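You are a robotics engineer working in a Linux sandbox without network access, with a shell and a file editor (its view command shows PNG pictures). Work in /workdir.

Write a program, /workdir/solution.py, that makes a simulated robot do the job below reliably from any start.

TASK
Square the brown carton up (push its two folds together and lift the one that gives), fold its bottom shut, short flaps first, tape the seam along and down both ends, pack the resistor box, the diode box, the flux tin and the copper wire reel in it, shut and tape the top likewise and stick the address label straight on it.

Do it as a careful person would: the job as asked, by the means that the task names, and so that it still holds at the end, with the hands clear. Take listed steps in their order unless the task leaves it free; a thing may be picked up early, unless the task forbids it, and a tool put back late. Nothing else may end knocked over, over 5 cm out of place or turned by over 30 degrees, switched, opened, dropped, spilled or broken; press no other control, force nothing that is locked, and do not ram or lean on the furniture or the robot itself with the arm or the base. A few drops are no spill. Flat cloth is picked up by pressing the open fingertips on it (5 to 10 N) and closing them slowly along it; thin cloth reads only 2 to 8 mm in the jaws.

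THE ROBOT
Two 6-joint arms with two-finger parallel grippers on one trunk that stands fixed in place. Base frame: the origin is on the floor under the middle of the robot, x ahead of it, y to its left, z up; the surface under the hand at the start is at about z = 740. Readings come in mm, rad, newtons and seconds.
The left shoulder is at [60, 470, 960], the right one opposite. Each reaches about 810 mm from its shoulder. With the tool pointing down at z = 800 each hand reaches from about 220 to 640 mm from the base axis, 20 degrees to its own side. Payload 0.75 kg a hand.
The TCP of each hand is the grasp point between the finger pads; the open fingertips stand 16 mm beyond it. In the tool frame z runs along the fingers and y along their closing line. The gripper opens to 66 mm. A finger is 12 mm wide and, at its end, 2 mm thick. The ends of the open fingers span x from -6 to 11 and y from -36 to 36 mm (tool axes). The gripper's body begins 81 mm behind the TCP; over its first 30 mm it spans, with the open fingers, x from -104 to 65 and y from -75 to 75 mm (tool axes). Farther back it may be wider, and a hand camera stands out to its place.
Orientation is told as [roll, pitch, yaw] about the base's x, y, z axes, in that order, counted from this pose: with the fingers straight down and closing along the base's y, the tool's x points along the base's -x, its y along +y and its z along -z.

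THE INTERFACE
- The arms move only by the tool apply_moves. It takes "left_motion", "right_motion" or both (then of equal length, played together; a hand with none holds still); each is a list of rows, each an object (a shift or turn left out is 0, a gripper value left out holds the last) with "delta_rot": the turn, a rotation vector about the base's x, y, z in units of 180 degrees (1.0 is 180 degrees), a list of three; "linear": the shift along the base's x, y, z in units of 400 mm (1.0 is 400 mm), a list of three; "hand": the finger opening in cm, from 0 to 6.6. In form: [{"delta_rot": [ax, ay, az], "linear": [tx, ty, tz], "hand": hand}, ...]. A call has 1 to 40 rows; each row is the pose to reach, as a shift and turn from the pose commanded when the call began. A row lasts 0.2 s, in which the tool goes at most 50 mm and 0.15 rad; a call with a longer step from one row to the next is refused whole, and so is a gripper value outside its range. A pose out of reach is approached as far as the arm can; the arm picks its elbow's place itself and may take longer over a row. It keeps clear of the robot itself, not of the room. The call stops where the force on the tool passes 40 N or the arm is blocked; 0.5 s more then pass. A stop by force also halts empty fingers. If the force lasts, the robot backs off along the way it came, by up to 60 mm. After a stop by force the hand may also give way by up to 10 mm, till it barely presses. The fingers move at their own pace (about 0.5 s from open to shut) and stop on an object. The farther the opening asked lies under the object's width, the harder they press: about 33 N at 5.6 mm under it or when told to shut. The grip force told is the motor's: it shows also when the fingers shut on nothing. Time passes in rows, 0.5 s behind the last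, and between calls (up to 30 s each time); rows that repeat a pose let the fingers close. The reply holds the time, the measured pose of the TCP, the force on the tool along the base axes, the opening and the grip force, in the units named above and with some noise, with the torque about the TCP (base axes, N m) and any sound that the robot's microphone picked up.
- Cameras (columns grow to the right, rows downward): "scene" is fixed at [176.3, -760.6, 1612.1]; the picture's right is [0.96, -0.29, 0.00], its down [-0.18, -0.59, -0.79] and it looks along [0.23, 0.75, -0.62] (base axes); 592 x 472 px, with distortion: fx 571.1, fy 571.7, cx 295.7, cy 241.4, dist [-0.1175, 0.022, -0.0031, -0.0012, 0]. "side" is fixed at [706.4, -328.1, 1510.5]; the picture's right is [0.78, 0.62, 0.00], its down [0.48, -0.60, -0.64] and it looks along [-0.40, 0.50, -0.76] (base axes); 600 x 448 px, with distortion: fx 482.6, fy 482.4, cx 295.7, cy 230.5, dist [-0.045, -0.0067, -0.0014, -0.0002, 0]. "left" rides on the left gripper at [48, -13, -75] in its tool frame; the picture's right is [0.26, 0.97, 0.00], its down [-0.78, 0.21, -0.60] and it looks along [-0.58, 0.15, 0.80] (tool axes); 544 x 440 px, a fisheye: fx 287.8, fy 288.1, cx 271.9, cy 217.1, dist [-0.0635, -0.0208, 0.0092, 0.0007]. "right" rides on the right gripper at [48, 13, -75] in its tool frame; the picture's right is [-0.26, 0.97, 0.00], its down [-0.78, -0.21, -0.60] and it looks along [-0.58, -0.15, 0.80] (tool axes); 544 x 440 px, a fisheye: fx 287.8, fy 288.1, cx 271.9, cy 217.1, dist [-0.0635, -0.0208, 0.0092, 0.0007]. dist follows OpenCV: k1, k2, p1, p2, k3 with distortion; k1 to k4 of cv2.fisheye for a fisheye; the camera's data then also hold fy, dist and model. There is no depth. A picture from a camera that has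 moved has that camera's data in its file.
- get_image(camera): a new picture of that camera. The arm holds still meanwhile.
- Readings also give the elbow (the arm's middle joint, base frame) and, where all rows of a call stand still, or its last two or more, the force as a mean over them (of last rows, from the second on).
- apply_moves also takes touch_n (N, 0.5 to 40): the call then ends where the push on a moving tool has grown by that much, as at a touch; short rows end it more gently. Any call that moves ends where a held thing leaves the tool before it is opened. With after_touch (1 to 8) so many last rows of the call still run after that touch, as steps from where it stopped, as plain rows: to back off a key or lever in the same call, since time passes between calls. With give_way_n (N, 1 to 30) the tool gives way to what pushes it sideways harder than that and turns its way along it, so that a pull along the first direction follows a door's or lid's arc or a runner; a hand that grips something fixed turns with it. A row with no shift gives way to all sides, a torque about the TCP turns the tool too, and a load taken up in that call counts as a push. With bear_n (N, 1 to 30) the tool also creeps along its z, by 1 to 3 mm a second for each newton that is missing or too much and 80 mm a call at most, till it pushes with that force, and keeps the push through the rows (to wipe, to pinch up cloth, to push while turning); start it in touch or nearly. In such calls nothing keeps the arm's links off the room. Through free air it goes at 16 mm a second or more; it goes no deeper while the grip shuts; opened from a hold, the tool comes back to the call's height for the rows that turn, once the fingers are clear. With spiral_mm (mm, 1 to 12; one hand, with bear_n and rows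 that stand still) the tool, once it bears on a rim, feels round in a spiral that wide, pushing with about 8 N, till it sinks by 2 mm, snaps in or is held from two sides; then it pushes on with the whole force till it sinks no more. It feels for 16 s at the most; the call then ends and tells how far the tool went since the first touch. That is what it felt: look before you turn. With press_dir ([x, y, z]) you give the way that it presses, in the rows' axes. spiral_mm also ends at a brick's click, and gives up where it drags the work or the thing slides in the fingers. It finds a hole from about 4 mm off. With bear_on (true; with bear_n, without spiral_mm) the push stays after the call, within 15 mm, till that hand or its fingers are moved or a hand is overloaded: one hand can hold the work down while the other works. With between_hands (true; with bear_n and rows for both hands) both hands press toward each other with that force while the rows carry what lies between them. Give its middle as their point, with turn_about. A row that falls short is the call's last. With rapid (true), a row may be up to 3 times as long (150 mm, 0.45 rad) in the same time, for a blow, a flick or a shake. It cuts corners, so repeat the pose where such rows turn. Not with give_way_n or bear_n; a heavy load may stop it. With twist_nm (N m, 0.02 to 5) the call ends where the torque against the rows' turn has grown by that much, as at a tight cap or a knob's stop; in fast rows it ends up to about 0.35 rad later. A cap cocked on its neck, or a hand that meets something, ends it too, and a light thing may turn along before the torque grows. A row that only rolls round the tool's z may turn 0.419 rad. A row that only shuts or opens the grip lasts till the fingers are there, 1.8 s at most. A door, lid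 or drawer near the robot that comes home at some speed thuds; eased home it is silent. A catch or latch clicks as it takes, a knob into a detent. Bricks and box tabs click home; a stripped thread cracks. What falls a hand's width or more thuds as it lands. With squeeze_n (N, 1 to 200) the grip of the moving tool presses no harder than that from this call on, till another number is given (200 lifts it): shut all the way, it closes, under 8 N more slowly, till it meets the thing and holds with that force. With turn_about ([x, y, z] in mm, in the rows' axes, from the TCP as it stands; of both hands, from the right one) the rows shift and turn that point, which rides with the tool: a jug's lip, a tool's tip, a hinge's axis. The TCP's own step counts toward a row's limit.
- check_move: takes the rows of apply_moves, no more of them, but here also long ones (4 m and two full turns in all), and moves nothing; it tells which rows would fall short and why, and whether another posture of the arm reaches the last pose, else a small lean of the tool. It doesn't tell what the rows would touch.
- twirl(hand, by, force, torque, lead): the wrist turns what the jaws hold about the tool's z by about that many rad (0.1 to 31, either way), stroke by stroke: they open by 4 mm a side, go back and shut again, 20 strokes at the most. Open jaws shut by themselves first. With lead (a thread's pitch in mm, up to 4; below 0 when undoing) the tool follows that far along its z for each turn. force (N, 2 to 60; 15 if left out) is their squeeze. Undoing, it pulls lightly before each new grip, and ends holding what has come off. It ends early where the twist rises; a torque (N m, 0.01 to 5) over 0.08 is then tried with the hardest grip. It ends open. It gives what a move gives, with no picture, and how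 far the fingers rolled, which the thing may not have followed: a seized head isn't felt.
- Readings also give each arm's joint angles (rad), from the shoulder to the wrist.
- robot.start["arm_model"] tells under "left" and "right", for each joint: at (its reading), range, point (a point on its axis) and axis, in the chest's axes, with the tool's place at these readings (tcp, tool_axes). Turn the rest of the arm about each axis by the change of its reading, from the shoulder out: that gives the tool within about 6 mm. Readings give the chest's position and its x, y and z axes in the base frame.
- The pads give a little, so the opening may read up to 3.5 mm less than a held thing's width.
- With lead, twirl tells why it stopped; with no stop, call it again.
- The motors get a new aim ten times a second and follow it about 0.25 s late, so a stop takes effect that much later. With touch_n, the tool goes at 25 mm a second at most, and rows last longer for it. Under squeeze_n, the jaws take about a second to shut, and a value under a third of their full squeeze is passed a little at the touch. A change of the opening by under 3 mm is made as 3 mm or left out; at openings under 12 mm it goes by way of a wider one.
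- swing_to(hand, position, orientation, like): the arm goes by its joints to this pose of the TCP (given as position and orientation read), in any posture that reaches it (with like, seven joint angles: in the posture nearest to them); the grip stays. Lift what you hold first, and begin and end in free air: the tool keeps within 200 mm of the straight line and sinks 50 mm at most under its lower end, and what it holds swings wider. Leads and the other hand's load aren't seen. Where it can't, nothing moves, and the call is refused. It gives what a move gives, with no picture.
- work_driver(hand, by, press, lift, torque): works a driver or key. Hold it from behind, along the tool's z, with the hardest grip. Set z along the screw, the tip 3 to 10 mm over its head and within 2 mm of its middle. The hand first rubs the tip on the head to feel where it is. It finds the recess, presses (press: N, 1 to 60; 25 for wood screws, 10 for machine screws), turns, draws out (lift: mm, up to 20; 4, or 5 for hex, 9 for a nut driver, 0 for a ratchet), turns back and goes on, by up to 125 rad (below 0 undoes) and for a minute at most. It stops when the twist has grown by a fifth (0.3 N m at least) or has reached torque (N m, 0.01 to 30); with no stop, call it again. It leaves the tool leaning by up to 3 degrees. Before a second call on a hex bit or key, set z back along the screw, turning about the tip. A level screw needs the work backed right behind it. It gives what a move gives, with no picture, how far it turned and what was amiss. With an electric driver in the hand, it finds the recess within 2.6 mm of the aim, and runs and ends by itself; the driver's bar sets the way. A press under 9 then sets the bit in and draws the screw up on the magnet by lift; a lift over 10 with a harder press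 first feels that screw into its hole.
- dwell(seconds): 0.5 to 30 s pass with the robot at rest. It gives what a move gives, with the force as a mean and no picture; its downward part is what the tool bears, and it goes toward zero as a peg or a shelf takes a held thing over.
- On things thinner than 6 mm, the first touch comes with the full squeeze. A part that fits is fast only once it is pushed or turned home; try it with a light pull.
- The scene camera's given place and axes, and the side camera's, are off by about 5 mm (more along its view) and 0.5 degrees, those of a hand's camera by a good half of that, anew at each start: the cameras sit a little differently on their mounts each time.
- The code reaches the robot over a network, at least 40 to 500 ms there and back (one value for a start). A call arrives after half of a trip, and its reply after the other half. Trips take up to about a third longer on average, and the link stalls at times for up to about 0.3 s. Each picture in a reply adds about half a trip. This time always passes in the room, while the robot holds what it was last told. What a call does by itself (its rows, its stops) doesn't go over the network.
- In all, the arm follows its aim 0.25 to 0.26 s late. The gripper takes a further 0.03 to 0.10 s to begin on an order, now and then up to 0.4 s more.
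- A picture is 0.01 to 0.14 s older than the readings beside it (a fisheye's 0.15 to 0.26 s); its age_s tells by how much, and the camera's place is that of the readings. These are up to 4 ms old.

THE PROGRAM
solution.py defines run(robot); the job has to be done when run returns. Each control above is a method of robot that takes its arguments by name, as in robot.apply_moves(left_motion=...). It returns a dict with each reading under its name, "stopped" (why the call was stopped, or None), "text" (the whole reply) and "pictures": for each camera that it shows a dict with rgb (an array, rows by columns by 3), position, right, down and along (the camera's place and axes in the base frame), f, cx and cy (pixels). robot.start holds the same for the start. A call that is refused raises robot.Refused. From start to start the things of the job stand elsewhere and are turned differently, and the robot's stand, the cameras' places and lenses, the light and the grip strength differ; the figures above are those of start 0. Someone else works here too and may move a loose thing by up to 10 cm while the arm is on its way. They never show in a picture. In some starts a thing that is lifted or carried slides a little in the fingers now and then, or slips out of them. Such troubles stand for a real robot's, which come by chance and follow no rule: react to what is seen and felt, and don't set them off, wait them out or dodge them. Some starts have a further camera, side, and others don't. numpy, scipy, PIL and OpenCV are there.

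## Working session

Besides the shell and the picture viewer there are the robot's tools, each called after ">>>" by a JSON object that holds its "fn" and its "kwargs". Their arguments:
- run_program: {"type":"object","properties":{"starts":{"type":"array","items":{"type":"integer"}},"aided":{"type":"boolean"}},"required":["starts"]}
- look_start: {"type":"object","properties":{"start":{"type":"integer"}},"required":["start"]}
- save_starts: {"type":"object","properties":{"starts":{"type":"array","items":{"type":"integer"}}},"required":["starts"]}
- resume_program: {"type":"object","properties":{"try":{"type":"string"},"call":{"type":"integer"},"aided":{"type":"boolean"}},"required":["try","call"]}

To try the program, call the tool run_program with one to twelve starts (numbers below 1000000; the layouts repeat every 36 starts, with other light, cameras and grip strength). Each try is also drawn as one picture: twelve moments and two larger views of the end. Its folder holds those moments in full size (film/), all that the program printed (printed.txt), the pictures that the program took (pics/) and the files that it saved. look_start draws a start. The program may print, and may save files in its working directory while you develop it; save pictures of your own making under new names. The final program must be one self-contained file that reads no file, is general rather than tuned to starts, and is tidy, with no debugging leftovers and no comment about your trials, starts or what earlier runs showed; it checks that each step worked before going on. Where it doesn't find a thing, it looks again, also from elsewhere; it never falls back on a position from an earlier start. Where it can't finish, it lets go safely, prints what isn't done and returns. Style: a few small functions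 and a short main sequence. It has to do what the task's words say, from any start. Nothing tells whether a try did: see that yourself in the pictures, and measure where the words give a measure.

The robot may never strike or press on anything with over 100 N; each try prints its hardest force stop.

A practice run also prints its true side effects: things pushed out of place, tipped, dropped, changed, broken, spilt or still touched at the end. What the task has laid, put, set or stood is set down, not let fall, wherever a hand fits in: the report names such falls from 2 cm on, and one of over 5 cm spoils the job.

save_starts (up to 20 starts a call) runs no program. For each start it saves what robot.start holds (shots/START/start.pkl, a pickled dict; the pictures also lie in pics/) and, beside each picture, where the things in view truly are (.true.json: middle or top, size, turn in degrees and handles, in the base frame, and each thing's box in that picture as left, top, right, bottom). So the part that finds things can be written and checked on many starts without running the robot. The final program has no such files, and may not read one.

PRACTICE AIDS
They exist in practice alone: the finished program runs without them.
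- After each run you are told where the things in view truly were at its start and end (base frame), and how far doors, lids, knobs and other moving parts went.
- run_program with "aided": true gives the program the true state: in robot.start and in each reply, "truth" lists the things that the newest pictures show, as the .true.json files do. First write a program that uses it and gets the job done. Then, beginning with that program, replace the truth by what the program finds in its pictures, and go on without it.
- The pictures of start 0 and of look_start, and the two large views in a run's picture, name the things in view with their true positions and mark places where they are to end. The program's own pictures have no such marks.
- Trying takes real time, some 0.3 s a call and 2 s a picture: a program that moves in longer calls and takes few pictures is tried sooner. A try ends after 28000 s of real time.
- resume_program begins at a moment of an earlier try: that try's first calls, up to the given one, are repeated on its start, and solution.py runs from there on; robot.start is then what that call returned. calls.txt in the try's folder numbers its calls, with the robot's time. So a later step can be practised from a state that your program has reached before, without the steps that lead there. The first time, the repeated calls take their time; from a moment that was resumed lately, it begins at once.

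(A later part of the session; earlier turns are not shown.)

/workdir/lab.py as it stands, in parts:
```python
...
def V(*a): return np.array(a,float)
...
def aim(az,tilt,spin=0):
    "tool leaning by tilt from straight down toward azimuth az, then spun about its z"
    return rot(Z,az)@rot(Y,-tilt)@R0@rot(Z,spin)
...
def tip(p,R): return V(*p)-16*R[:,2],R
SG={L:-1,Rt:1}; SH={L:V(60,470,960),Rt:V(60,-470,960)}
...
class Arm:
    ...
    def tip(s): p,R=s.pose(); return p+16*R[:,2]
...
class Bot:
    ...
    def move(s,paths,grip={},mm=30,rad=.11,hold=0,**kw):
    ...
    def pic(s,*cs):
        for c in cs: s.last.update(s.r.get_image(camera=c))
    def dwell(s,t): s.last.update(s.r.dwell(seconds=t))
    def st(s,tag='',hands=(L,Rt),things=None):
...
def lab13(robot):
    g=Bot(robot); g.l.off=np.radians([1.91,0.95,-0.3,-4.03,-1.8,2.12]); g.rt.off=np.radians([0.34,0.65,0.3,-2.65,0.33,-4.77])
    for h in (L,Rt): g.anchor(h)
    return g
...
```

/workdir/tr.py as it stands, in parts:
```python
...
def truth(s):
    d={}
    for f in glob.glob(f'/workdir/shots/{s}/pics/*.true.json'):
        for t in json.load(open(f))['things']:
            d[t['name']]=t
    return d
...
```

```bash
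cd /workdir; cat lab.py
```

```text
import numpy as np, json, pickle
from scipy.spatial.transform import Rotation as Ro
np.set_printoptions(precision=2,suppress=True,linewidth=170)
R0=np.diag([-1.,1,-1])
L,Rt='left','right'
X,Y,Z=np.eye(3)
def V(*a): return np.array(a,float)
def rot(axis,deg): return Ro.from_rotvec(np.array(axis,float)/np.linalg.norm(axis)*np.radians(deg)).as_matrix()
def aim(az,tilt,spin=0):
    "tool leaning by tilt from straight down toward azimuth az, then spun about its z"
    return rot(Z,az)@rot(Y,-tilt)@R0@rot(Z,spin)
def Rz(a): c,s=np.cos(a),np.sin(a); return np.array([[c,-s,0],[s,c,0],[0,0,1.]])
def Ry(a): c,s=np.cos(a),np.sin(a); return np.array([[c,0,s],[0,1.,0],[-s,0,c]])
def rv(R): return Ro.from_matrix(R).as_rotvec()
def mix(a,b,t): return a[0]+(b[0]-a[0])*t,Ro.from_rotvec(rv(b[1]@a[1].T)*t).as_matrix()@a[1]
def tip(p,R): return V(*p)-16*R[:,2],R
SG={L:-1,Rt:1}; SH={L:V(60,470,960),Rt:V(60,-470,960)}
LO=V(-3.054,-1.815,0.035,-3.054,-1.8326,-3.054); HI=V(3.054,1.2217,3.1067,3.054,2.199,3.054)
def chain(h,q):
    s=SG[h]; A=Rz(s*q[0]); B=A@Ry(q[1]); C=B@Ry(q[2]); D=C@Rz(s*q[3]); E=D@Ry(q[4]); R=E@Rz(s*q[5])
    e=SH[h]+B@[60,0,300.]; w=e+C@[0,0,300.]
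    return np.array([s*A[:,2],A[:,1],A[:,1],s*C[:,2],D[:,1],s*E[:,2]]),np.array([SH[h],SH[h],e,w,w,w]),w+R[:,2]*199.7,R
def fk(h,q): return chain(h,q)[2:]
def ik(h,p,R,near=None):
    s=SG[h]; w=np.array(p)-R[:,2]*199.7-SH[h]; a=np.arctan2(w[1],w[0]); r=np.hypot(w[0],w[1]); d=np.hypot(r,w[2]); U=np.hypot(60,300)
    c=(U*U+d*d-300**2)/(2*U*d)
    up=np.arctan2(r,w[2])-np.arccos(min(c,1)); q2=up-np.arctan2(60,300); f=np.arctan2(r-U*np.sin(up),w[2]-U*np.cos(up))
    if f<q2: f+=2*np.pi
    M=(Rz(a)@Ry(f)).T@R; b=np.arccos(np.clip(M[2,2],-1,1)); al=np.arctan2(M[1,2],M[0,2]); ga=np.arctan2(M[2,1],-M[2,0])
    return V(s*a,q2,f-q2,s*al,b,s*ga)
def margin(h,p,R,near=None):
    q=ik(h,p,R,near); return min((q-LO).min(),(HI-q).min(),q[2]-.3,q[4]-.15)
def gravity(h,q):
    a,o,p,R=chain(h,q); e,w=o[2],o[3]
    ms=[(0.8,.3*SH[h]+.7*e,1),(0.7,(e+w)/2,2),(0.8,w+R[:,2]*91-R[:,0]*8,4)]
    return V(*[sum(m*np.cross(x-o[j],-9.81e-3*Z)@a[j] for m,x,k in ms if k>=j) for j in range(6)])
SAG=V(0,.0036,.0015,.012,.008,0); FR0=V(.0024,.005,.005,.003,.0035,.002); FRG=V(0,.002,.0013,0,0,0)
KP=V(130,260,260,60,60,30)
class Arm:
    def __init__(s,bot,h):
        s.bot,s.h=bot,h; s.off=np.zeros(6); s.edge=np.zeros((2,6)); s.dir=np.zeros(6); s.push=np.zeros(3); s.cmd=s.reading(); s.adopt()
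    def reading(s): r=s.bot.last; return V(*r[s.h+'_position']),Ro.from_euler('xyz',r[s.h+'_orientation']).as_matrix()@R0
    def joints(s): return np.delete(s.bot.last[s.h+'_joint angles'],2)
    def pose(s):
        q=s.joints(); (p,R),(p0,Ra),(p1,Rb)=s.reading(),fk(s.h,q),fk(s.h,q+s.off)
        return p+p1-p0,Rb@Ra.T@R
    def tip(s): p,R=s.pose(); return p+16*R[:,2]
    def force(s): return V(*s.bot.last[s.h+'_ft_force'])
    def width(s): return s.bot.last[s.h+'_gripper_width']
    def adopt(s): s.goal=s.pose(); s.q=s.joints()+s.off
    def order(s,pose):
        q=ik(s.h,*pose,s.q); s.dir=np.clip(s.dir+(q-s.q)/.004,-1,1); s.q,s.goal=q,pose; g=gravity(s.h,q)
        if (margin(s.h,*pose,q)<0 or abs(q[4])<.12) and s.bot.warn: print('UNREACH',s.h,pose[0],q); s.bot.warn-=1
        lead=-SAG*g+s.dir*(FR0+FRG*abs(g))+(s.edge[0]*(1-s.dir)+s.edge[1]*(1+s.dir))/2
        a,o,p0,Ra=chain(s.h,q); lead+=np.cross(a,p0+16*Ra[:,2]-o)@s.push/1000/KP; p1,Rb=fk(s.h,q-s.off+lead)
        return pose[0]+p1-p0,Rb@Ra.T@pose[1]
    def error(s): p,R=s.pose(); return s.goal[0]-p,rv(s.goal[1]@R.T)
    def learn(s):
        a,o,p,_=chain(s.h,s.q); J=np.vstack([np.cross(a,p-o).T,200*a.T]); d,w=s.error()
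        e=J.T@np.linalg.solve(J@J.T+400*np.eye(6),np.r_[d,200*w])
        for j in np.flatnonzero(abs(e)>.0015):
            k=int(e[j]>0); was=s.dir[j]; s.dir[j]=np.sign(e[j])
            if was*s.dir[j]>.5: s.edge[k,j]+=e[j]
            else: s.edge[1-k,j]+=e[j]*abs(was); s.edge[k,j]+=.5*e[j]
        s.edge=np.clip(s.edge,-.04,.04)
def steps(a,b,mm,rad): return int(max(1,np.ceil(np.linalg.norm(b[0]-a[0])/mm),np.ceil(np.linalg.norm(rv(b[1]@a[1].T))/rad)))
class Bot:
    def __init__(s,robot):
        s.r=robot; s.last=dict(robot.start); s.warn=10; s.log=[]; s.arm={h:Arm(s,h) for h in (L,Rt)}; s.l,s.rt=s.arm[L],s.arm[Rt]
    def move(s,paths,grip={},mm=30,rad=.11,hold=0,**kw):
        rows={h:[s.arm[h].cmd] for h in paths}
        for way in zip(*paths.values()):
            a={h:s.arm[h].goal for h in paths}; b=dict(zip(paths,way)); n=max(steps(a[h],b[h],mm,rad) for h in paths)
            for i in range(1,n+1):
                c={h:s.arm[h].order(mix(a[h],b[h],i/n)) for h in paths}; m=max(steps(rows[h][-1],c[h],48,.145) for h in paths)
                for h in paths: last=rows[h][-1]; rows[h]+=[mix(last,c[h],k/m) for k in range(1,m+1)]
        for h in paths: rows[h]=rows[h][1:]+rows[h][-1:]*hold
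        for i in range(0,len(rows[h]),40):
            args={}; was={h:s.arm[h].cmd for h in paths}
            for h in paths:
                p0,Ra=was[h]; part=rows[h][i:i+40]; s.arm[h].cmd=part[-1]
                args[h+'_motion']=[dict(linear=list((p-p0)/400),delta_rot=list(rv(R@Ra.T)/np.pi),**({'hand':grip[h]/10} if h in grip else {})) for p,R in part]
            rep=s.r.apply_moves(**args,**kw); s.last.update(rep); why=rep['stopped'] or ' '.join(x for x in rep['text'].split('\n') if 'out of reach' in x or 'short' in x)
            s.log.append(({h:a.cmd for h,a in s.arm.items()},{k:v for k,v in s.last.items() if k not in('pictures','text','truth')}))
            if why:
                print('STOP',why)
                for h in paths: s.anchor(h)
                return why
    def settle(s,*hs,tol=1.5,n=4):
        for _ in range(n):
            off=[h for h in hs if np.linalg.norm(s.arm[h].error()[0])>tol or np.linalg.norm(s.arm[h].error()[1])>.012]
            if not off: return
            for h in off: s.arm[h].learn()
            s.move({h:[s.arm[h].goal] for h in off},hold=1)
    def go(s,h,*way,w=None,fix=False,**kw):
        why=s.move({h:list(way)},{} if w is None else {h:w},**kw)
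        if fix and not why: s.settle(h)
        return why
    def swing(s,goals,grip={},**kw):
        "free-air travel, straight in joint space"
        q={h:(s.arm[h].q,ik(h,*goals[h],s.arm[h].q)) for h in goals}; n=int(max(abs(b-a).max() for a,b in q.values())/.12)+1
        return s.move({h:[fk(h,a+(b-a)*i/n) for i in range(1,n+1)] for h,(a,b) in q.items()},grip,mm=45,rad=.14,**kw)
    def anchor(s,h):
        "make the commanded pose known"
        a=s.arm[h]; a.adopt(); a.dir*=0; a.push=np.zeros(3); a.cmd=p,R=a.order(a.goal); rep=s.r.swing_to(hand=h,position=list(p),orientation=list(Ro.from_matrix(R@R0).as_euler('xyz')),like=s.last[h+'_joint angles']); s.last.update(rep)
    def by(s,h,d,**kw): p,R=s.arm[h].goal; return s.go(h,(p+V(*d),R),**kw)
    def grip(s,h,w,**kw): s.go(h,s.arm[h].goal,w=w,hold=2,**kw)
    def pic(s,*cs):
        for c in cs: s.last.update(s.r.get_image(camera=c))
    def dwell(s,t): s.last.update(s.r.dwell(seconds=t))
    def st(s,tag='',hands=(L,Rt),things=None):
        o=f"{tag} t{s.last['t']:.0f}"; I=lambda v:','.join('%d'%round(x) for x in v)
        for h in hands: a=s.arm[h]; o+=f" |{h[0]} {I(a.tip())} e{I(a.error()[0])} F{I(a.force())} w{a.width():.0f}"
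        o+=' |'
        for t in sorted(s.last.get('truth',[]),key=lambda t:t['name']):
            n=t['name']
            if 'flap' in n and abs(t['now'])>=1: o+=' '+''.join(w[0] for w in n.split()[2:4])+'%d'%t['now']
            elif 'left wall' in n or 'right wall' in n: o+=' %sw%d@'%(n[13],t['now'])+I(t['centre'])
            elif n=='brown carton' or things and things in n: o+=f" [{n[-6:]} {I(t.get('centre',t.get('top')))} y{t.get('yaw')} t{t.get('tilt')}]"
        print(o)
    def truth(s,name): return next((t for t in s.last['truth'] if t['name'].endswith(name)),None)
    def keep(s): pickle.dump(s.log,open('log.pkl','wb'))
def lab13(robot):
    g=Bot(robot); g.l.off=np.radians([1.91,0.95,-0.3,-4.03,-1.8,2.12]); g.rt.off=np.radians([0.34,0.65,0.3,-2.65,0.33,-4.77])
    for h in (L,Rt): g.anchor(h)
    return g
CAMP={L:V(48,-13,-75),Rt:V(48,13,-75)}
CAMR={L:np.array([[0.26,0.97,0],[-0.78,0.21,-0.60],[-0.58,0.15,0.80]]).T,Rt:np.array([[-0.26,0.97,0],[-0.78,-0.21,-0.60],[-0.58,-0.15,0.80]]).T}
MOUNT={L:V(-2.1,-.2,-4.9),Rt:V(-.4,-.8,.5)}
def snap(g,h,name):
    "picture of a hand camera with the corrected pose"
    import cv2
    g.pic(h); d=dict(g.last['pictures'][h]); rgb=d.pop('rgb'); a=g.arm[h]; (p,R),(p1,R1)=a.reading(),a.pose(); T=R1@R.T
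    d['position']=p1+T@(V(*d['position'])-p)+R1@MOUNT[h]
    for k in ('right','down','along'): d[k]=T@V(*d[k])
    cv2.imwrite(name+'.png',rgb[...,::-1]); json.dump({k:(np.array(v).tolist() if k!='truth' else 0) for k,v in d.items()},open(name+'.json','w'))
def gunst(g,tag=''):
    t=g.truth('tape gun'); p,R=g.l.pose()
    if t is None: print(tag,'no gun'); return
    print(tag,'t%.0f'%g.last['t'],'tcp',p.round(),'F',g.l.force().round(),'T',V(*g.last['left_wrist_torque']),'w%.1f f%.0f'%(g.l.width(),g.last['left_finger_force']),'gun c',((V(*t['centre'])-p)@R).round(),'h',((V(*t['handles'][0])-p)@R).round(),t['yaw'],t['tilt'])
def gunrel(g):
    "roller centre and gun axes (u,v,w columns) in the tool frame, from truth"
    t=g.truth('tape gun'); p,R=g.l.pose(); c=(V(*t['centre'])-p)@R; h=(V(*t['handles'][0])-p)@R; d=c-h
    a=np.arctan2(d[2],-d[0]); b=np.arcsin(d[1]/np.linalg.norm(d))-np.arctan2(17,93)
    G=rot(Y,np.degrees(a))@R0@rot(Z,np.degrees(b))
    return c+G@V(142.5,-51.5,0),G,np.degrees(a),np.degrees(b)
def gunst(g,tag=''):
    if g.truth('tape gun') is None: print(tag,'no gun'); return
    r,G,a,b=gunrel(g); p,R=g.l.pose(); I=lambda v:','.join('%d'%round(x) for x in v)
    print(tag,'t%.0f'%g.last['t'],'roller',I(p+R@r),'rel',I(r),'a%.0f b%.0f'%(a,b),'e',I(g.l.error()[0]),'F',I(g.l.force()),'T',I(100*V(*g.last['left_wrist_torque'])),'w%.1f f%.0f'%(g.l.width(),g.last['left_finger_force']))
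def takegun(g,x0=358,y0=532,rel=90):
    R=aim(0,0)
    g.go(L,tip((x0,y0,860),R),w=45); g.go(L,tip((x0,y0,790),R),fix=True); g.go(L,tip((x0,y0,752),R),mm=10,fix=True)
    g.grip(L,0); g.l.push=V(0,0,3); c=V(596,y0,740); d=V(x0,y0,768)-c
    g.go(L,*[(c+rot(Y,a)@d,aim(0,t)) for a,t in ((10,0),(20,15),(30,30),(40,rel-40),(50,rel-50),(60,rel-60),(68,rel-68))],mm=15); g.l.push=V(0,0,4.5)
    g.by(L,(-20,0,40),mm=10,hold=1); gunst(g,'taken')
def gunpose(rel,p,lean=0,az=0):
    "tool pose that puts the roller at p, the gun leaning back (toward its blade) by lean; trailing side toward +y turned by az"
    W=rot(Z,az)@rot(X,-lean)@np.array([[0,0,1],[0,1,0],[-1,0,0.]]); R=W@rel[1].T
    return V(*p)-R@rel[0],R
def at(p,R,local): return V(*p)-R@V(*local),R
def frame(g):
    "carton centre and axes (columns: toward top flaps, toward left wall, third) from truth"
    seen={}
    for c in ('side','scene',None):
        seen.update({t['name']:t for t in g.last.get('truth',[])})
        if 'brown carton left wall' in seen and 'brown carton right wall' in seen or c is None: break
        g.pic(c)
    l,r=seen['brown carton left wall'],seen['brown carton right wall']; u=V(*l['centre'])-V(*r['centre']); u/=np.linalg.norm(u); a=-V(*l['axis'])
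    return (V(*l['centre'])+V(*r['centre']))/2,np.array([a,u,np.cross(a,u)]).T
def see(g,*cams):
    d={}
    for c in cams: g.pic(c); d.update({t['name'].replace('brown carton ',''):t for t in g.last['truth']})
    return d
```

```bash
cd /workdir; for f in e9.py e13.py e14.py e16.py e6.py an9.py last.py mk.sh; do echo "## $f"; cat $f; done; tail -3 runs/036_start13/calls.txt | cut -c1-200
```

```text
## e9.py
def slide(g):
    R=aim(0,0)
    g.go(L,tip((440,270,800),R),w=66); g.go(L,tip((440,270,765),R),fix=True); g.l.push=V(0,0,-10)
    g.go(L,tip((440,270,748),R),mm=5,hold=1)
    g.go(L,tip((365,270,748),R),mm=8,hold=1); g.l.push=V(0,0,0); g.by(L,(0,0,60))
def square(g,w=18,wl=6):
    xl,y,_=g.truth('left wall')['centre']; y+=75; yr=y-370
    LP=lambda y,z,t=28,wl=wl:at((xl,y,z),aim(-90,t,-90),(3,-wl/2-2,16)); RP=lambda y,z:at((xl,y,z),aim(85,30,90),(3,w/2+2,16))
    zl,zr=733+(wl+4)*np.sin(np.radians(28)),735+(w+4)*.5
    g.swing({L:LP(y+15,800),Rt:RP(yr-15,800)},{L:wl,Rt:w})
    g.move({L:[LP(y+12,765)],Rt:[RP(yr-12,765)]},hold=1); g.settle(L,Rt)
    g.l.push=V(0,0,-3); g.rt.push=V(0,0,-3)
    g.move({L:[LP(y+8,zl)],Rt:[RP(yr-8,zr)]},mm=6,hold=1); pass
    g.l.push=V(0,-5,-3); g.rt.push=V(0,5,-3)
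    g.move({L:[LP(y-2,zl)],Rt:[RP(yr+2,zr)]},mm=4,hold=1); g.st('in'); zl+=2; zr+=2
    def pose(h,th,P,tl=28):
        t=np.radians(th); D=np.sqrt(220**2+150**2+2*220*150*np.cos(t)); d=V(0,-np.sqrt(D*D-h*h),h)/D
        g.l.push=P*d*V(1,1,0); g.rt.push=-P*d*V(1,1,.5)
        return {L:[LP(yr-D*d[1],zl,tl)],Rt:[RP(yr+1,zr+h)]}
    for a in [(22,2,6),(22,2,9),(22,2,12),(22,2,15),(22,2,18),(22,2,21)]:
        g.move(pose(*a),mm=8,hold=1); print(a[2],end=' ')
        if g.truth('left wall')['now']>5: break
    else: return
    zl+=4
    for a in [(45,18,8),(75,30,6),(108,47,4),(130,62,3),(143,75,3,36),(145,87,3,45)]: g.move(pose(*a),mm=8,hold=1)
    g.rt.push=V(0,2,-10); g.go(Rt,RP(yr+3,zr+140),hold=1); g.st('hold')
    g.l.push=V(0,0,0); g.by(L,(0,30,30)); g.by(L,(0,100,150)); p=g.rt.goal[0]+g.rt.goal[1]@V(3,w/2+2,16)
    C=lambda th:V(0,-150*np.cos(np.radians(th)),150*np.sin(np.radians(th))-150)
    arc=lambda th,dz=0:at(p+C(th)+dz*Z,aim(np.interp(th,(90,135),(85,68)),np.interp(th,(90,135),(30,46)),90),(3,np.interp(th,(110,135),(w/2+2,w/4)),16))
    for th in (100,110,120,128,135,138):
        g.rt.push=V(0,3,np.interp(th,(100,135),(-10,-4))); g.go(Rt,arc(th),mm=8); g.st('o%d'%th,(Rt,))
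    g.rt.push=V(0,0,0)
    for th in (125,110,100,90,82): g.go(Rt,arc(th,np.interp(th,(90,125),(12,6))),mm=8); g.st('b%d'%th,(Rt,))
    g.by(Rt,(-10,-30,30)); g.st('free')
def run(robot):
    g=lab13(robot); g.pic('side'); slide(g); square(g); g.pic('side')
## e13.py
def standup(g,c,A,to,pitch=15,over=15):
    u=A[:,1]; yaw=np.degrees(np.arctan2(-u[0],u[1])); T=np.array([Y,Z,X]).T; W=rot(Z,yaw)
    P=lambda d,dz=0:tip(c+W@V(d,-6,84+dz),W@rot(Y,pitch)@T)
    g.go(Rt,tip((330,-80,950),aim(60,30,90)))
    g.swing({L:tip((280,300,1050),aim(-20,45,-90))},{L:60}); g.swing({L:P(-160,60)}); g.go(L,P(-150),fix=True); g.st('pre',(L,))
    g.go(L,P(-78),mm=12,fix=True); g.st('in',(L,)); g.grip(L,0); g.st('grip',(L,))
    for phi in (0,15,30,45,60,75,90):
        t=np.radians(phi); f=phi/90; q=c*(1-f)+V(*to[:2],0)*f; q[2]=740+79*np.cos(t)+126*np.sin(t)+15; W=rot(Z,yaw*(1-f))@rot(Y,phi)
        R=W@rot(Y,pitch+(over-pitch)*f)@T; pose=tip(q+W@V(-51,-6,77)-27*R[:,2],R)
        g.go(L,pose,mm=15); g.st('p%d'%phi,(L,)); print('   axis',g.truth('wall')['axis'])
    R=W@T; g.go(L,tip(q+W@V(-51,-6,77)-27*R[:,2]-16*Z,R),mm=5,rad=.05,hold=1); g.st('set',(L,)); g.grip(L,30); g.by(L,(0,0,90)); g.st('off',(L,))
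def run(robot):
    g=lab13(robot); c,A=frame(g)
    standup(g,c,A,(360,215)); g.pic('side')
## e14.py
def shorts(g,c,u,top=47,angs=(0,20,40,60,75,90,105,120,132,140)):
    yaw=np.degrees(np.arctan2(-u[0],u[1])); W=rot(Z,yaw)
    def P(al,off=5):
        a=np.radians(al); r=np.interp(al,(0,60,135),(62,58,45)); o={}
        for h in (L,Rt):
            n=SG[h]*W[:,1]; R=W@(aim(-90,np.interp(al,(0,90),(40,15)),-90) if h==L else aim(np.interp(al,(0,90),(80,68)),np.interp(al,(0,100),(45,27)),90))
            o[h]=[tip(c-110*n+top*Z+r*(n*np.sin(a)+Z*np.cos(a))+off*(Z*np.sin(a)-n*np.cos(a)),R)]
        return o
    g.go(L,(g.l.goal[0]+30*Z,g.l.goal[1]),tip((350,380,1050),aim(-90,40,-90)),w=0)
    g.swing({h:p[0] for h,p in P(0,35).items()},{L:0,Rt:0}); g.move(P(0,15)); g.settle(L,Rt)
    for al in angs: g.move(P(al),mm=8,hold=1); g.st('a%d'%al)
    g.move({h:[P(a,8)[h][0] for a in (120,105,90,75,60)] for h in (L,Rt)},mm=8); g.st('back')
    g.move({h:[(g.arm[h].goal[0]+V(0,-60*SG[h],40),g.arm[h].goal[1])] for h in (L,Rt)}); g.st('off')
def run(robot):
    g=lab13(robot); d=see(g,'scene','side'); print([(k,v.get('pivot'),v.get('axis')) for k,v in d.items() if 'bottom' in k])
    shorts(g,V(350,216,866),V(0.03,1,0)); g.pic('side')
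## e16.py
def crease(g,c,W,s,w=10):
    R=W@aim(0,10); P=lambda inn,z:tip(c+W@V(22,s*(109.5-inn),47+z),R)
    g.swing({L:P(12,100)},{L:66}); g.go(L,P(12,55),fix=True); g.go(L,P(8,10),P(3,-27),mm=10,hold=1); g.st('down',(L,))
    g.go(L,P(max(3,(w-8)/2),-27),w=w,hold=5); g.st('shut',(L,)); g.go(L,P(3,-27),w=66,hold=3); g.go(L,P(8,0),P(10,25),mm=5); g.go(L,P(10,100)); g.st('rest',(L,))
def longs(g,c,W,yh=-55):
    RR=W@aim(80,45,0); RL=W@aim(-110,30,-110)
    def P(al,off=6,slide=0):
        a=np.radians(al); r=np.interp(al,(0,90),(60,52)); d=lambda s,y:c+W@V(s*(75-r*np.sin(a)+off*np.cos(a))+slide*(s<0),y,51+r*np.cos(a)+off*np.sin(a))
        return {L:[tip(d(1,yh+70),RL)],Rt:[at(d(-1,yh),RR,(9,-27,16))]}
    g.swing({h:(p[0][0]+50*Z,p[0][1]) for h,p in P(0,35).items()},{L:0,Rt:50}); g.move(P(0,20)); g.settle(L,Rt); print(g.l.joints(),g.rt.joints())
    for al in (0,10,20,35,50,70,90): g.move(P(al,5),mm=8,hold=1); g.st('a%d'%al)
    g.rt.push=V(0,0,-5); g.move(P(90,4,50),mm=8,hold=1); g.st('over')
    g.by(L,(0,30,60)); g.st('left off')
def run(robot):
    g=lab13(robot); g.pic('side'); g.go(Rt,tip((300,-40,1020),aim(60,50,60))); g.go(L,(g.l.goal[0]+V(0,0,70),g.l.goal[1]))
    c=V(350,221.5,866); W=np.eye(3)
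    crease(g,c,W,1); crease(g,c,W,-1,31); c,A=frame(g); print(c,A[:,1]); longs(g,c,W); g.pic('side')
## e6.py
def run(robot):
    g=lab13(robot); g.pic('side'); takegun(g); rel=gunrel(g)
    RR=aim(60,42)
    g.move({L:[gunpose(rel,(420,430,830))],Rt:[tip((400,110,800),RR)]},{Rt:0},mm=20); g.settle(L,Rt); gunst(g,'hang'); rel=gunrel(g)
    g.rt.push=V(0,0,-5); g.go(Rt,tip((400,130,754),RR),mm=10)
    for x,lean,F in ((470,0,10),(410,25,6),(350,-25,6)):
        y0=400 if lean>0 else 430
        g.l.push=V(0,0,4.5); g.go(L,gunpose(rel,(x,y0,800),lean)); g.go(L,gunpose(rel,(x,y0,775),lean),fix=True); rel=gunrel(g)
        g.l.push=V(0,0,4.5-F); g.go(L,gunpose(rel,(x,y0,762),lean),mm=4,hold=6); gunst(g,'on')
        for y in (y0-20,y0-100):
            g.go(L,gunpose(rel,(x,y,762),lean),mm=5,hold=1); gunst(g,'y%d'%y)
        g.l.push=V(0,0,4.5); g.go(L,gunpose(rel,(x,y-20,800),lean),mm=6,hold=1); gunst(g,'up'); g.pic('side')
## an9.py
from lab import *
# hand hull points (tool frame)
def hull(h,w):
    s=-1 if h==L else 1
    P=[(x,y,z) for x in(-40,25) for y in(-77,77) for z in(-78,-105)]+[(x,13*s+y,z) for x in(45,65) for y in(-15,15) for z in(-75,-95)]+[(x,y,z) for x in(-120,-65) for y in(-22,22) for z in(-95,-140)]
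    P+=[(x,y*(w/2+26),-55) for x in(-28,28) for y in(-1,1)]
    return np.array(P,float)
if __name__=='__main__':
  for cone,a0 in ((45,-45),(35,-45),(45,-55)):
   for h in (L,Rt):
    for spin in (0,90,180,-90):
        o=[];lo=1e9;near=-1e9
        for phi in range(0,91,15):
            t=np.radians(phi); c=V(380-20*phi/90,215,740+79*np.cos(t)+126*np.sin(t)+(15 if 0<phi<90 else 0))
            p,R=at(c-SG[h]*114*Y,rot(Y,a0+phi)@aim(SG[h]*90,90-cone,spin),(0,0,16)); q=ik(h,p,R); o.append(q)
            H=p+hull(h,50)@R.T; lo=min(lo,H[:,2].min()); near=max(near,((H-c)[:,1]*SG[h]).max()+114)
        o=np.array(o); print(cone,a0,h,spin,'min',o.min(0),'max',o.max(0),'low %.0f into wall %.0f'%(lo,near))
## last.py
import sys,glob,cv2,numpy as np
# last.py cam n scale [crop]: montage of last n pictures of that camera in the newest run
d=sorted(glob.glob('runs/*'))[-1]; cam,n,s=sys.argv[1],int(sys.argv[2]),float(sys.argv[3]); c=[int(x) for x in sys.argv[4:8]]
fs=sorted(glob.glob(d+'/pics/*_%s.png'%cam))[-n:] or sorted(glob.glob(d+'/%s*.png'%cam))[-n:]; ims=[]
for f in fs:
    im=cv2.imread(f)
    if c: im=im[c[1]:c[3],c[0]:c[2]]
    im=cv2.resize(im,None,fx=s,fy=s,interpolation=cv2.INTER_CUBIC if s>1 else cv2.INTER_AREA); cv2.putText(im,f.split('/')[-1][:-4],(2,12),0,.45,(0,255,255)); ims.append(im)
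k=max(1,min(len(ims),1850//ims[0].shape[1])); k=int(np.ceil(len(ims)/np.ceil(len(ims)/k))); ims+=[ims[0]*0]*(-len(ims)%k)
cv2.imwrite('v/a.png',np.vstack([np.hstack(ims[i:i+k]) for i in range(0,len(ims),k)]))
## mk.sh
#!/bin/bash
cat lab.py $1 > solution.py
85 126.0 s swing_to
86 127.4 s apply_moves
87 127.6 s get_image
```

View /workdir/start0/pics/000_side.png

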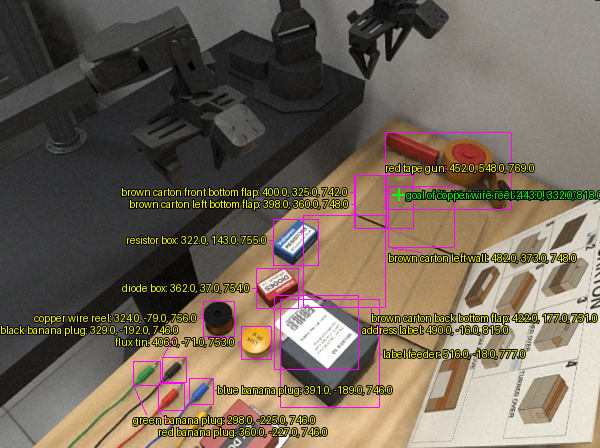

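```bash
cd /workdir; cat tr.py; python3 -c "
from tr import *
for n,t in truth(13).items(): print(n,{k:v for k,v in t.items() if k not in('name','box')})
" | cut -c1-230; cat runs/036_start13/printed.txt | cut -c1-200; cat runs/036_start13/calls.txt | sed -n 60,90p | tr '\n' ';'
```

```text
import json,glob,pickle,numpy as np
def truth(s):
    d={}
    for f in glob.glob(f'/workdir/shots/{s}/pics/*.true.json'):
        for t in json.load(open(f))['things']:
            d[t['name']]=t
    return d
def start(s): return pickle.load(open(f'/workdir/shots/{s}/start.pkl','rb'))
resistor box {'centre': [296.0, 14.0, 755.0], 'size': [84.0, 50.0, 30.0], 'yaw': 74.0, 'tilt': 0, 'foot_top_z': [740.0, 770.0]}
brown carton inside {'top': [395.0, 345.0, 818.0], 'size': [208.0, 138.0], 'yaw': -90.0}
diode box {'centre': [450.0, 29.0, 754.0], 'size': [66.0, 44.0, 28.0], 'yaw': 63.0, 'tilt': 0, 'foot_top_z': [740.0, 768.0]}
flux tin {'centre': [406.0, -80.0, 753.0], 'size': [51.0, 51.0, 26.0], 'yaw': -90.0, 'tilt': 0, 'foot_top_z': [740.0, 766.0]}
copper wire reel {'centre': [320.0, -96.0, 756.0], 'size': [52.0, 52.0, 32.0], 'yaw': -90.0, 'tilt': 0, 'foot_top_z': [740.0, 772.0]}
address label {'centre': [545.0, -25.0, 815.0], 'size': [76.0, 114.0, 0.0], 'yaw': -90.0, 'tilt': 0, 'foot_top_z': [814.0, 816.0]}
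brown carton left bottom flap {'centre': [355.0, 380.0, 748.0], 'handles': [[325.0, 356.0, 749.0]], 'moves': 'turns', 'axis': [0.0, -1.0, 0.03], 'pivot': [393.0, 380.0, 748.0], 'now': 0.0, 'shut_open': [90.0, 0.0]}
brown carton front bottom flap {'centre': [351.0, 345.0, 742.0], 'handles': [[321.0, 381.0, 742.0]], 'moves': 'turns', 'axis': [0.0, 1.0, 0.0], 'pivot': [389.0, 345.0, 742.0], 'now': 0.0, 'shut_open': [90.0, 0.0]}
brown carton left wall {'centre': [440.0, 380.0, 748.0], 'moves': 'turns', 'axis': [-1.0, 0.0, 0.0], 'pivot': [440.0, 305.0, 749.0], 'now': 2.0, 'shut_open': [90.0, 0.0]}
brown carton back bottom flap {'centre': [351.0, 195.0, 751.0], 'handles': [[321.0, 160.0, 751.0]], 'moves': 'turns', 'axis': [0.0, -1.0, 0.0], 'pivot': [389.0, 195.0, 751.0], 'now': 0.0, 'shut_open': [90.0, 0.0]}
brown carton right bottom flap {'centre': [355.0, 160.0, 744.0], 'handles': [[325.0, 184.0, 744.0]], 'moves': 'turns', 'axis': [0.0, 1.0, -0.03], 'pivot': [393.0, 160.0, 744.0], 'now': -0.0, 'shut_open': [90.0, 0.0]}
red tape gun {'centre': [443.0, 550.0, 769.0], 'size': [307.0, 125.0, 58.0], 'yaw': 0.0, 'tilt': 0, 'foot_top_z': [740.0, 798.0], 'handles': [[350.0, 533.0, 769.0]]}
brown carton left top flap {'centre': [525.0, 380.0, 748.0], 'handles': [[555.0, 380.0, 748.0]], 'moves': 'turns', 'axis': [0.0, 1.0, -0.03], 'pivot': [487.0, 380.0, 748.0], 'now': 0.0, 'shut_open': [90.0, 0.0]}
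black banana plug {'centre': [329.0, -191.0, 746.0], 'size': [13.0, 13.0, 51.0], 'yaw': 90.0, 'tilt': 90, 'foot_top_z': [740.0, 753.0]}
brown carton front top flap {'centre': [529.0, 345.0, 742.0], 'handles': [[558.0, 345.0, 742.0]], 'moves': 'turns', 'axis': [0.0, -1.0, 0.0], 'pivot': [491.0, 345.0, 742.0], 'now': 0.0, 'shut_open': [90.0, 0.0]}
brown carton back wall {'centre': [440.0, 195.0, 751.0], 'moves': 'turns', 'axis': [-1.0, 0.0, 0.0], 'pivot': [440.0, 85.0, 749.0], 'now': 178.0, 'shut_open': [90.0, 0.0]}
[('back bottom flap', [427.0, 210.0, 917.0], [0.02, -1.0, 0.0]), ('right bottom flap', [352.0, 104.0, 913.0], [-1.0, 0.09, 0.0]), ('left bottom flap', [348.0, 328.0, 913.0], [1.0, -0.09, 0.0]), ('fron
a0 t110 |l 352,331,974 e1,0,1 F3,2,0 w0 |r 347,101,975 e0,0,0 F-4,-8,-1 w0 | [carton 273,224,866 y-89.0 t90] bb1 lb1 lw83@348,329,866 rb1 rw83@352,106,866
a20 t112 |l 354,313,973 e-1,-3,-1 F-1,6,0 w0 |r 351,120,974 e-4,2,-2 F-5,-12,-1 w0 | [carton 274,226,866 y-89.0 t90] lb17 lw83@350,330,866 rb18 rw83@352,106,866
a40 t114 |l 353,294,963 e-1,-3,-1 F-5,5,2 w0 |r 354,137,965 e-6,4,-3 F-6,-14,0 w0 | [carton 275,226,866 y-89.0 t90] bb-1 fb-1 lb36 lw83@350,330,866 rb35 rw83@353,106,866
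a60 t115 |l 354,281,949 e-2,-3,-3 F-4,4,3 w0 |r 353,151,954 e-5,3,-7 F-6,-13,0 w0 | [carton 275,226,866 y-89.0 t90] bb-2 fb-2 lb54 lw85@351,332,866 rb51 rw85@352,108,866
a75 t116 |l 353,275,937 e-1,-1,-5 F-4,4,4 w0 |r 351,159,944 e-3,0,-12 F-4,-12,2 w0 | [carton 274,226,866 y-90.0 t90] bb-1 fb-2 lb66 lw86@350,333,866 rb61 rw86@351,109,866
UNREACH right [345.18 151.77 932.02] [1.14 1.13 0.2  0.01 1.31 1.55]
a90 t118 |l 353,271,923 e-1,2,-5 F-3,1,4 w0 |r 348,160,926 e0,-1,-8 F-2,-5,2 w0 | [carton 273,225,866 y-90.0 t90] bb-1 fb-1 lb79 lw87@349,333,866 rb78 rw87@350,110,866
UNREACH right [345.23 150.46 925.56] [1.14 1.14 0.2  0.01 1.32 1.55]
UNREACH right [345.27 149.16 919.09] [1.14 1.15 0.2  0.01 1.33 1.55]
a105 t119 |l 351,273,907 e0,3,-2 F1,-3,5 w0 |r 347,158,910 e2,-2,-5 F2,5,5 w0 | [carton 273,225,866 y-90.0 t90] bb-1 fb-1 lb95 lw87@349,333,866 rb95 rw87@349,110,866
a120 t120 |l 351,279,896 e1,3,-2 F1,-4,4 w0 |r 346,154,909 e2,-4,-16 F5,14,4 w0 | [carton 272,225,866 y-90.0 t90] bb-1 fb-1 lb107 lw87@349,334,866 rb96 rw87@349,110,866
a132 t121 |l 351,285,888 e1,4,-2 F1,-4,4 w0 |r 345,149,905 e3,-5,-19 F5,16,6 w0 | [carton 272,225,866 y-90.0 t90] bb-1 fb-1 lb117 lw87@349,334,866 rb102 rw87@349,110,866
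a140 t122 |l 352,291,882 e1,2,0 F1,-3,4 w0 |r 345,145,903 e3,-6,-21 F6,16,6 w0 | [carton 272,225,866 y-90.0 t90] bb-1 fb-2 lb127 lw87@350,333,867 rb106 rw87@349,109,866
UNREACH right [345.3  149.94 921.99] [1.14 1.14 0.2  0.01 1.33 1.55]
UNREACH right [345.24 150.85 928.51] [1.14 1.13 0.2  0.01 1.32 1.55]
UNREACH right [345.18 151.77 935.02] [1.14 1.12 0.2  0.01 1.32 1.55]
STOP right hand out of reach, approached as far as the arm can: row 5 (row 5: the arm is stretched; short by 4.0 mm and 0.0 rad)
UNREACH right [347.06 148.22 924.72] [1.13 1.11 0.24 0.01 1.3  1.55]
back t126 |l 353,275,908 e0,0,0 F0,-1,0 w0 |r 350,154,909 e0,1,2 F0,0,-2 w0 | [carton 274,226,866 y-90.0 t90] bb-1 fb-1 lb94 lw87@351,334,866 rb89 rw87@351,111,866
off t127 |l 352,336,947 e0,0,1 F0,0,-3 w0 |r 350,95,952 e1,0,-1 F4,10,2 w0 | [carton 273,225,866 y-90.0 t90] bb-1 fb-1 lb66 lw87@350,333,866 rb58 rw87@350,110,866
60 93.5 s apply_moves;61 94.9 s apply_moves;62 97.0 s apply_moves;63 98.5 s apply_moves;64 99.8 s apply_moves;65 99.9 s get_image;66 100.9 s swing_to;67 101.8 s swing_to;68 102.0 s get_image;69 102.3 s get_image;70 106.5 s apply_moves;71 108.2 s apply_moves;72 109.3 s apply_moves;73 110.5 s apply_moves;74 112.0 s apply_moves;75 113.5 s apply_moves;76 115.0 s apply_moves;77 116.3 s apply_moves;78 117.5 s apply_moves;79 118.8 s apply_moves;80 120.1 s apply_moves;81 121.4 s apply_moves;82 122.5 s apply_moves;83 124.1 s apply_moves;84 125.0 s swing_to;85 126.0 s swing_to;86 127.4 s apply_moves;87 127.6 s get_image;
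```

```bash
cd /workdir; cat > e17.py <<'E'
def run(robot):
    g=lab13(robot); g.pic('side'); c=V(350,221.5,866); W=np.eye(3)
    def P(al,off=5):
        a=np.radians(al); r=np.interp(al,(0,60,135),(62,58,45)); o={}
        for h in (L,Rt):
            n=SG[h]*W[:,1]; R=W@(aim(-90,15,-90) if h==L else aim(62,36,90))
            o[h]=[tip(c-110*n+47*Z+r*(n*np.sin(a)+Z*np.cos(a))+off*(Z*np.sin(a)-n*np.cos(a))-V(10,0,0)*(h==Rt),R)]
        return o
    g.warn=0
    for T in (0,10,30,60,120,240):
        g.move({h:[P(a)[h][0] for a in (120,140)] for h in (L,Rt)},mm=8,hold=1); g.st('in')
        for i in range(0,T,30): g.dwell(min(30,T-i))
        g.move({h:[P(a,8)[h][0] for a in (120,105,90,75,60)] for h in (L,Rt)},mm=8,hold=1); g.st('T%d'%T,())
        g.move({h:[P(a,8)[h][0] for a in (75,90,105)] for h in (L,Rt)},mm=8)
E
./mk.sh e17.py
```

```text
(no output)
```

>>> {"fn": "resume_program", "kwargs": {"try": "036_start13", "call": 80, "aided": true}}

```text
start 13: the program ran to its end; ended at 635 s after 37 calls; force stops 0; side effects: none; picture: runs/039_start13/film.png
truly, at the start (base frame, mm): resistor box middle [296.0, 14.0, 755.0], turned 74.0 degrees; brown carton inside top [395.0, 345.0, 818.0], turned -90.0 degrees; diode box middle [450.0, 29.0, 754.0], turned 63.0 degrees; flux tin middle [406.0, -80.0, 753.0], turned -90.0 degrees; copper wire reel middle [320.0, -96.0, 756.0], turned -90.0 degrees; address label middle [545.0, -25.0, 815.0], turned -90.0 degrees; brown carton left bottom flap middle [355.0, 380.0, 748.0], turned to 0.0 degrees (shut 90.0, open 0.0); brown carton front bottom flap middle [351.0, 345.0, 742.0], turned to 0.0 degrees (shut 90.0, open 0.0); brown carton left wall middle [440.0, 380.0, 748.0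], turned to 2.0 degrees (shut 90.0, open 0.0); brown carton back bottom flap middle [351.0, 195.0, 751.0], turned to 0.0 degrees (shut 90.0, open 0.0); brown carton right bottom flap middle [355.0, 160.0, 744.0], turned to -0.0 degrees (shut 90.0, open 0.0); red tape gun middle [443.0, 550.0, 769.0], turned 0.0 degrees; brown carton left top flap middle [525.0, 380.0, 748.0], turned to 0.0 degrees (shut 90.0, open 0.0); black banana plug middle [329.0, -191.0, 746.0], turned 90.0 degrees; brown carton front top flap middle [529.0, 345.0, 742.0], turned to 0.0 degrees (shut 90.0, open 0.0); brown carton back wall middle [440.0, 195.0, 751.0], turned to 178.0 degrees (shut 90.0, open 0.0)
truly, at the end (base frame, mm): brown carton middle [271.0, 294.0, 866.0], turned -88.0 degrees; resistor box middle [296.0, 14.0, 755.0], turned 74.0 degrees; brown carton inside top [347.0, 296.0, 911.0], turned -88.0 degrees; diode box middle [450.0, 29.0, 754.0], turned 63.0 degrees; flux tin middle [406.0, -80.0, 753.0], turned -90.0 degrees; copper wire reel middle [320.0, -96.0, 756.0], turned -90.0 degrees; address label middle [545.0, -25.0, 815.0], turned -90.0 degrees; brown carton right bottom flap middle [351.0, 212.0, 936.0], turned to 53.4 degrees (shut 90.0, open 0.0); brown carton right wall middle [351.0, 181.0, 866.0], turned to 87.4 degrees (shut 90.0, open 0.0); brown carton front bottom flap middle [271.0, 294.0, 955.0], turned to 0.9 degrees (shut 90.0, open 0.0); brown carton left bottom flap middle [343.0, 366.0, 914.0], turned to 89.5 degrees (shut 90.0, open 0.0); brown carton back bottom flap middle [425.0, 292.0, 955.0], turned to -0.8 degrees (shut 90.0, open 0.0); brown carton back wall middle [424.0, 292.0, 866.0], turned to 92.6 degrees (shut 90.0, open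 0.0); brown carton left wall middle [344.0, 405.0, 866.0], turned to 87.4 degrees (shut 90.0, open 0.0); brown carton right top flap middle [351.0, 181.0, 782.0], turned to -0.0 degrees (shut 90.0, open 0.0); brown carton front top flap middle [271.0, 294.0, 778.0], turned to 0.1 degrees (shut 90.0, open 0.0)
truly, parts that move: brown carton left bottom flap turns from 90 (shut) to 0 (open) degrees: 0 at the start, 0 to 132.4 on the way, 89.5 at the end; brown carton front bottom flap turns from 90 (shut) to 0 (open) degrees: 0 at the start, -6.6 to 2.4 on the way, 0.9 at the end; brown carton left wall turns from 90 (shut) to 0 (open) degrees: 2 at the start, 2 to 89.3 on the way, 87.4 at the end; brown carton back bottom flap turns from 90 (shut) to 0 (open) degrees: 0 at the start, -2.2 to 1 on the way, -0.8 at the end; brown carton right bottom flap turns from 90 (shut) to 0 (open) degrees: -0 at the start, -0 to 96.5 on the way, 53.4 at the end; brown carton left top flap turns from 90 (shut) to 0 (open) degrees: 0 at the start, 0 to 0 on the way, 0 at the end; brown carton front top flap turns from 90 (shut) to 0 (open) degrees: 0 at the start, -0.8 to 0.1 on the way, 0.1 at the end; brown carton back wall turns from 90 (shut) to 0 (open) degrees: 178 at the start, 90.7 to 178 on the way, 92.6 at the end
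in t124 |l 349,295,884 e1,3,-2 F0,-3,5 w0 |r 340,151,910 e0,-6,-28 F5,12,7 w0 | [carton 267,227,866 y-90.0 t90] bb-1 fb-6 lb125 lw89@344,338,866 rb96 rw89@345,115,866
T0 t127 | [carton 267,231,866 y-90.0 t90] bb-1 fb-1 lb66 lw88@345,341,866 rb54 rw88@344,117,866
in t131 |l 350,296,884 e0,3,-2 F0,-3,4 w0 |r 338,153,918 e2,-8,-35 F2,12,10 w0 | [carton 267,229,869 y-90.0 t90] bb-1 fb-1 lb129 lw88@345,338,872 rb87 rw88@344,115,866
T10 t145 | [carton 269,243,866 y-91.0 t90] bb-1 lb83 lw87@347,351,866 rb53 rw87@345,127,866
in t149 |l 349,296,884 e1,2,-2 F1,-1,4 w0 |r 337,153,913 e3,-8,-31 F2,12,8 w0 | [carton 269,240,869 y-91.0 t90] bb-1 fb2 lb123 lw87@347,348,872 rb93 rw87@345,125,866
T30 t182 | [carton 271,253,866 y-90.0 t90] bb-1 fb1 lb85 lw87@348,362,866 rb53 rw87@349,139,866
in t186 |l 348,293,883 e2,6,-1 F1,-5,2 w0 |r 336,154,914 e4,-9,-32 F3,13,7 w0 | [carton 268,255,867 y-89.0 t90] bb-1 fb1 lb111 lw89@344,367,867 rb90 rw89@347,143,866
T60 t251 | [carton 272,270,866 y-89.0 t90] bb-1 fb1 lb85 lw87@347,380,866 rb53 rw87@352,156,866
in t254 |l 349,297,883 e1,1,-1 F2,-1,4 w0 |r 340,146,903 e0,-1,-21 F2,5,2 w0 | [carton 271,276,866 y-88.0 t90] bb-1 fb1 lb98 lw88@345,388,866 rb53 rw88@352,165,866
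T120 t380 | [carton 271,285,866 y-88.0 t90] bb-1 fb1 lb83 lw87@345,396,866 rb53 rw87@351,172,866
in t384 |l 349,298,883 e1,0,-1 F1,0,4 w0 |r 340,144,883 e0,0,-1 F5,10,0 w0 | [carton 271,292,866 y-88.0 t90] bb-1 fb1 lb86 lw87@345,403,866 rb53 rw87@352,179,866
T240 t632 | [carton 271,294,866 y-88.0 t90] lb89 lw87@344,405,866 rb53 rw87@351,181,866
```

```bash
cd /workdir
ls v | tr '\n' ' '; for d in runs/00*_start13 runs/01[0-4]*; do echo $d $(ls $d/pics | grep -c left.png) $(ls $d/*.png | wc -l); done
```

```text
a.png b.png c.png lay.png runs/003_start13 8 1
runs/004_start13 2 1
runs/005_start13 4 1
runs/006_start13 23 1
runs/007_start13 6 1
runs/008_start13 1 1
runs/009_start13 1 1
runs/010_start13 1 1
runs/011_start13 1 1
runs/012_start13 8 8
runs/013_start13 3 3
runs/014_start13 3 3
```

```bash
cd /workdir; cat mont.py up.py cam.py; python3 - <<'E'
import cv2,glob,numpy as np
fs=sorted(glob.glob('runs/003_start13/pics/*left.png'))+sorted(glob.glob('runs/007_start13/pics/*left.png'))+sorted(glob.glob('runs/012_start13/pics/*left.png'))
ims=[cv2.resize(cv2.imread(f),None,fx=.45,fy=.45) for f in fs]
for im,f in zip(ims,fs): cv2.putText(im,f[5:8]+f[-13:-9],(2,12),0,.45,(0,255,255))
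ims+=[ims[0]*0]*(-len(ims)%6)
cv2.imwrite('v/a.png',np.vstack([np.hstack(ims[i:i+6]) for i in range(0,len(ims),6)]))
E
```

```text
import sys,cv2,numpy as np
# mont.py out cols scale files...
out,cols,s=sys.argv[1],int(sys.argv[2]),float(sys.argv[3])
ims=[]
for f in sys.argv[4:]:
    im=cv2.imread(f); im=cv2.resize(im,None,fx=s,fy=s,interpolation=cv2.INTER_CUBIC if s>1 else cv2.INTER_AREA)
    cv2.putText(im,f.split('/')[-1][:-4],(4,14),0,0.5,(0,255,255),1); ims.append(im)
H=max(i.shape[0] for i in ims);W=max(i.shape[1] for i in ims)
rows=(len(ims)+cols-1)//cols
M=np.zeros((H*rows,W*cols,3),np.uint8)
for k,i in enumerate(ims): M[k//cols*H:k//cols*H+i.shape[0],k%cols*W:k%cols*W+i.shape[1]]=i
cv2.imwrite(out,M)
import sys,cv2
# up.py in out scale [x0 y0 x1 y1]
im=cv2.imread(sys.argv[1]); s=float(sys.argv[3])
if len(sys.argv)>4:
    x0,y0,x1,y1=map(int,sys.argv[4:8]); im=im[y0:y1,x0:x1]
cv2.imwrite(sys.argv[2],cv2.resize(im,None,fx=s,fy=s,interpolation=cv2.INTER_CUBIC))
import json,cv2,numpy as np
class Cam:
    def __init__(s,d,rgb=None):
        s.p=np.array(d['position'],float); R=np.array([d['right'],d['down'],d['along']],float).T
        u,_,v=np.linalg.svd(R); s.R=u@v
        s.fx,s.fy,s.cx,s.cy=d['f'],d.get('fy',d['f']),d['cx'],d['cy']; s.k=np.array(d.get('dist',[0]*5),float); s.fish=d.get('model')=='fisheye'
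        s.rgb=d.get('rgb') if rgb is None else rgb
    def proj(s,P):
        q=(np.asarray(P,float)-s.p)@s.R
        if s.fish:
            r=np.hypot(q[...,0],q[...,1])+1e-9; t=np.arctan2(r,q[...,2]); t2=t*t; k=s.k
            d=t*(1+t2*(k[0]+t2*(k[1]+t2*(k[2]+t2*k[3]))))/r
            x,y=q[...,0]*d,q[...,1]*d
        else:
            a,b=q[...,0]/q[...,2],q[...,1]/q[...,2]; r2=a*a+b*b; k=s.k
            d=1+r2*(k[0]+r2*(k[1]+r2*k[4])); x=a*d+2*k[2]*a*b+k[3]*(r2+2*a*a); y=b*d+k[2]*(r2+2*b*b)+2*k[3]*a*b
        return np.stack([x*s.fx+s.cx,y*s.fy+s.cy],-1)
    def ray(s,uv):
        uv=np.asarray(uv,float); x=(uv[...,0]-s.cx)/s.fx; y=(uv[...,1]-s.cy)/s.fy; k=s.k
        if s.fish:
            rd=np.hypot(x,y)+1e-9; t=rd.copy()
            for _ in range(12):
                t2=t*t; t=rd/(1+t2*(k[0]+t2*(k[1]+t2*(k[2]+t2*k[3]))))
            d=np.stack([x/rd*np.sin(t),y/rd*np.sin(t),np.cos(t)],-1)
        else:
            a,b=x.copy(),y.copy()
            for _ in range(12):
                r2=a*a+b*b; d=1+r2*(k[0]+r2*(k[1]+r2*k[4]))
                a,b=(x-2*k[2]*a*b-k[3]*(r2+2*a*a))/d,(y-k[2]*(r2+2*b*b)-2*k[3]*a*b)/d
            d=np.stack([a,b,np.ones_like(a)],-1); d/=np.linalg.norm(d,axis=-1,keepdims=True)
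        return d@s.R.T
    def onz(s,uv,z):
        d=s.ray(uv); return s.p+d*((z-s.p[2])/d[...,2])[...,None]
    def ortho(s,x0,x1,y0,y1,z,res=1.):
        X,Y=np.meshgrid(np.arange(x1,x0,-res),np.arange(y1,y0,-res),indexing='ij')
        uv=s.proj(np.stack([X,Y,np.full_like(X,z)],-1)).astype(np.float32)
        return cv2.remap(s.rgb,uv[...,0],uv[...,1],cv2.INTER_CUBIC)
def load(path):
    path=path[:-4] if path.endswith('.png') else path
    return Cam(json.load(open(path+'.json')),cv2.imread(path+'.png')[...,::-1].copy())
def grid(im,x0,x1,y0,y1,res,step=50):
    im=im.copy()
    for x in range(int(np.ceil(x0/step))*step,int(x1),step):
        r=min(len(im)-1,int((x1-x)/res)); im[r,::4]=(0,255,255); cv2.putText(im,str(x),(0,r),0,.4,(0,255,255))
    for y in range(int(np.ceil(y0/step))*step,int(y1),step):
        c=min(im.shape[1]-1,int((y1-y)/res)); im[::4,c]=(0,255,255); cv2.putText(im,str(y),(c,10),0,.4,(0,255,255))
    return im
def save(f,im): cv2.imwrite(f,np.ascontiguousarray(im[...,::-1]))
```

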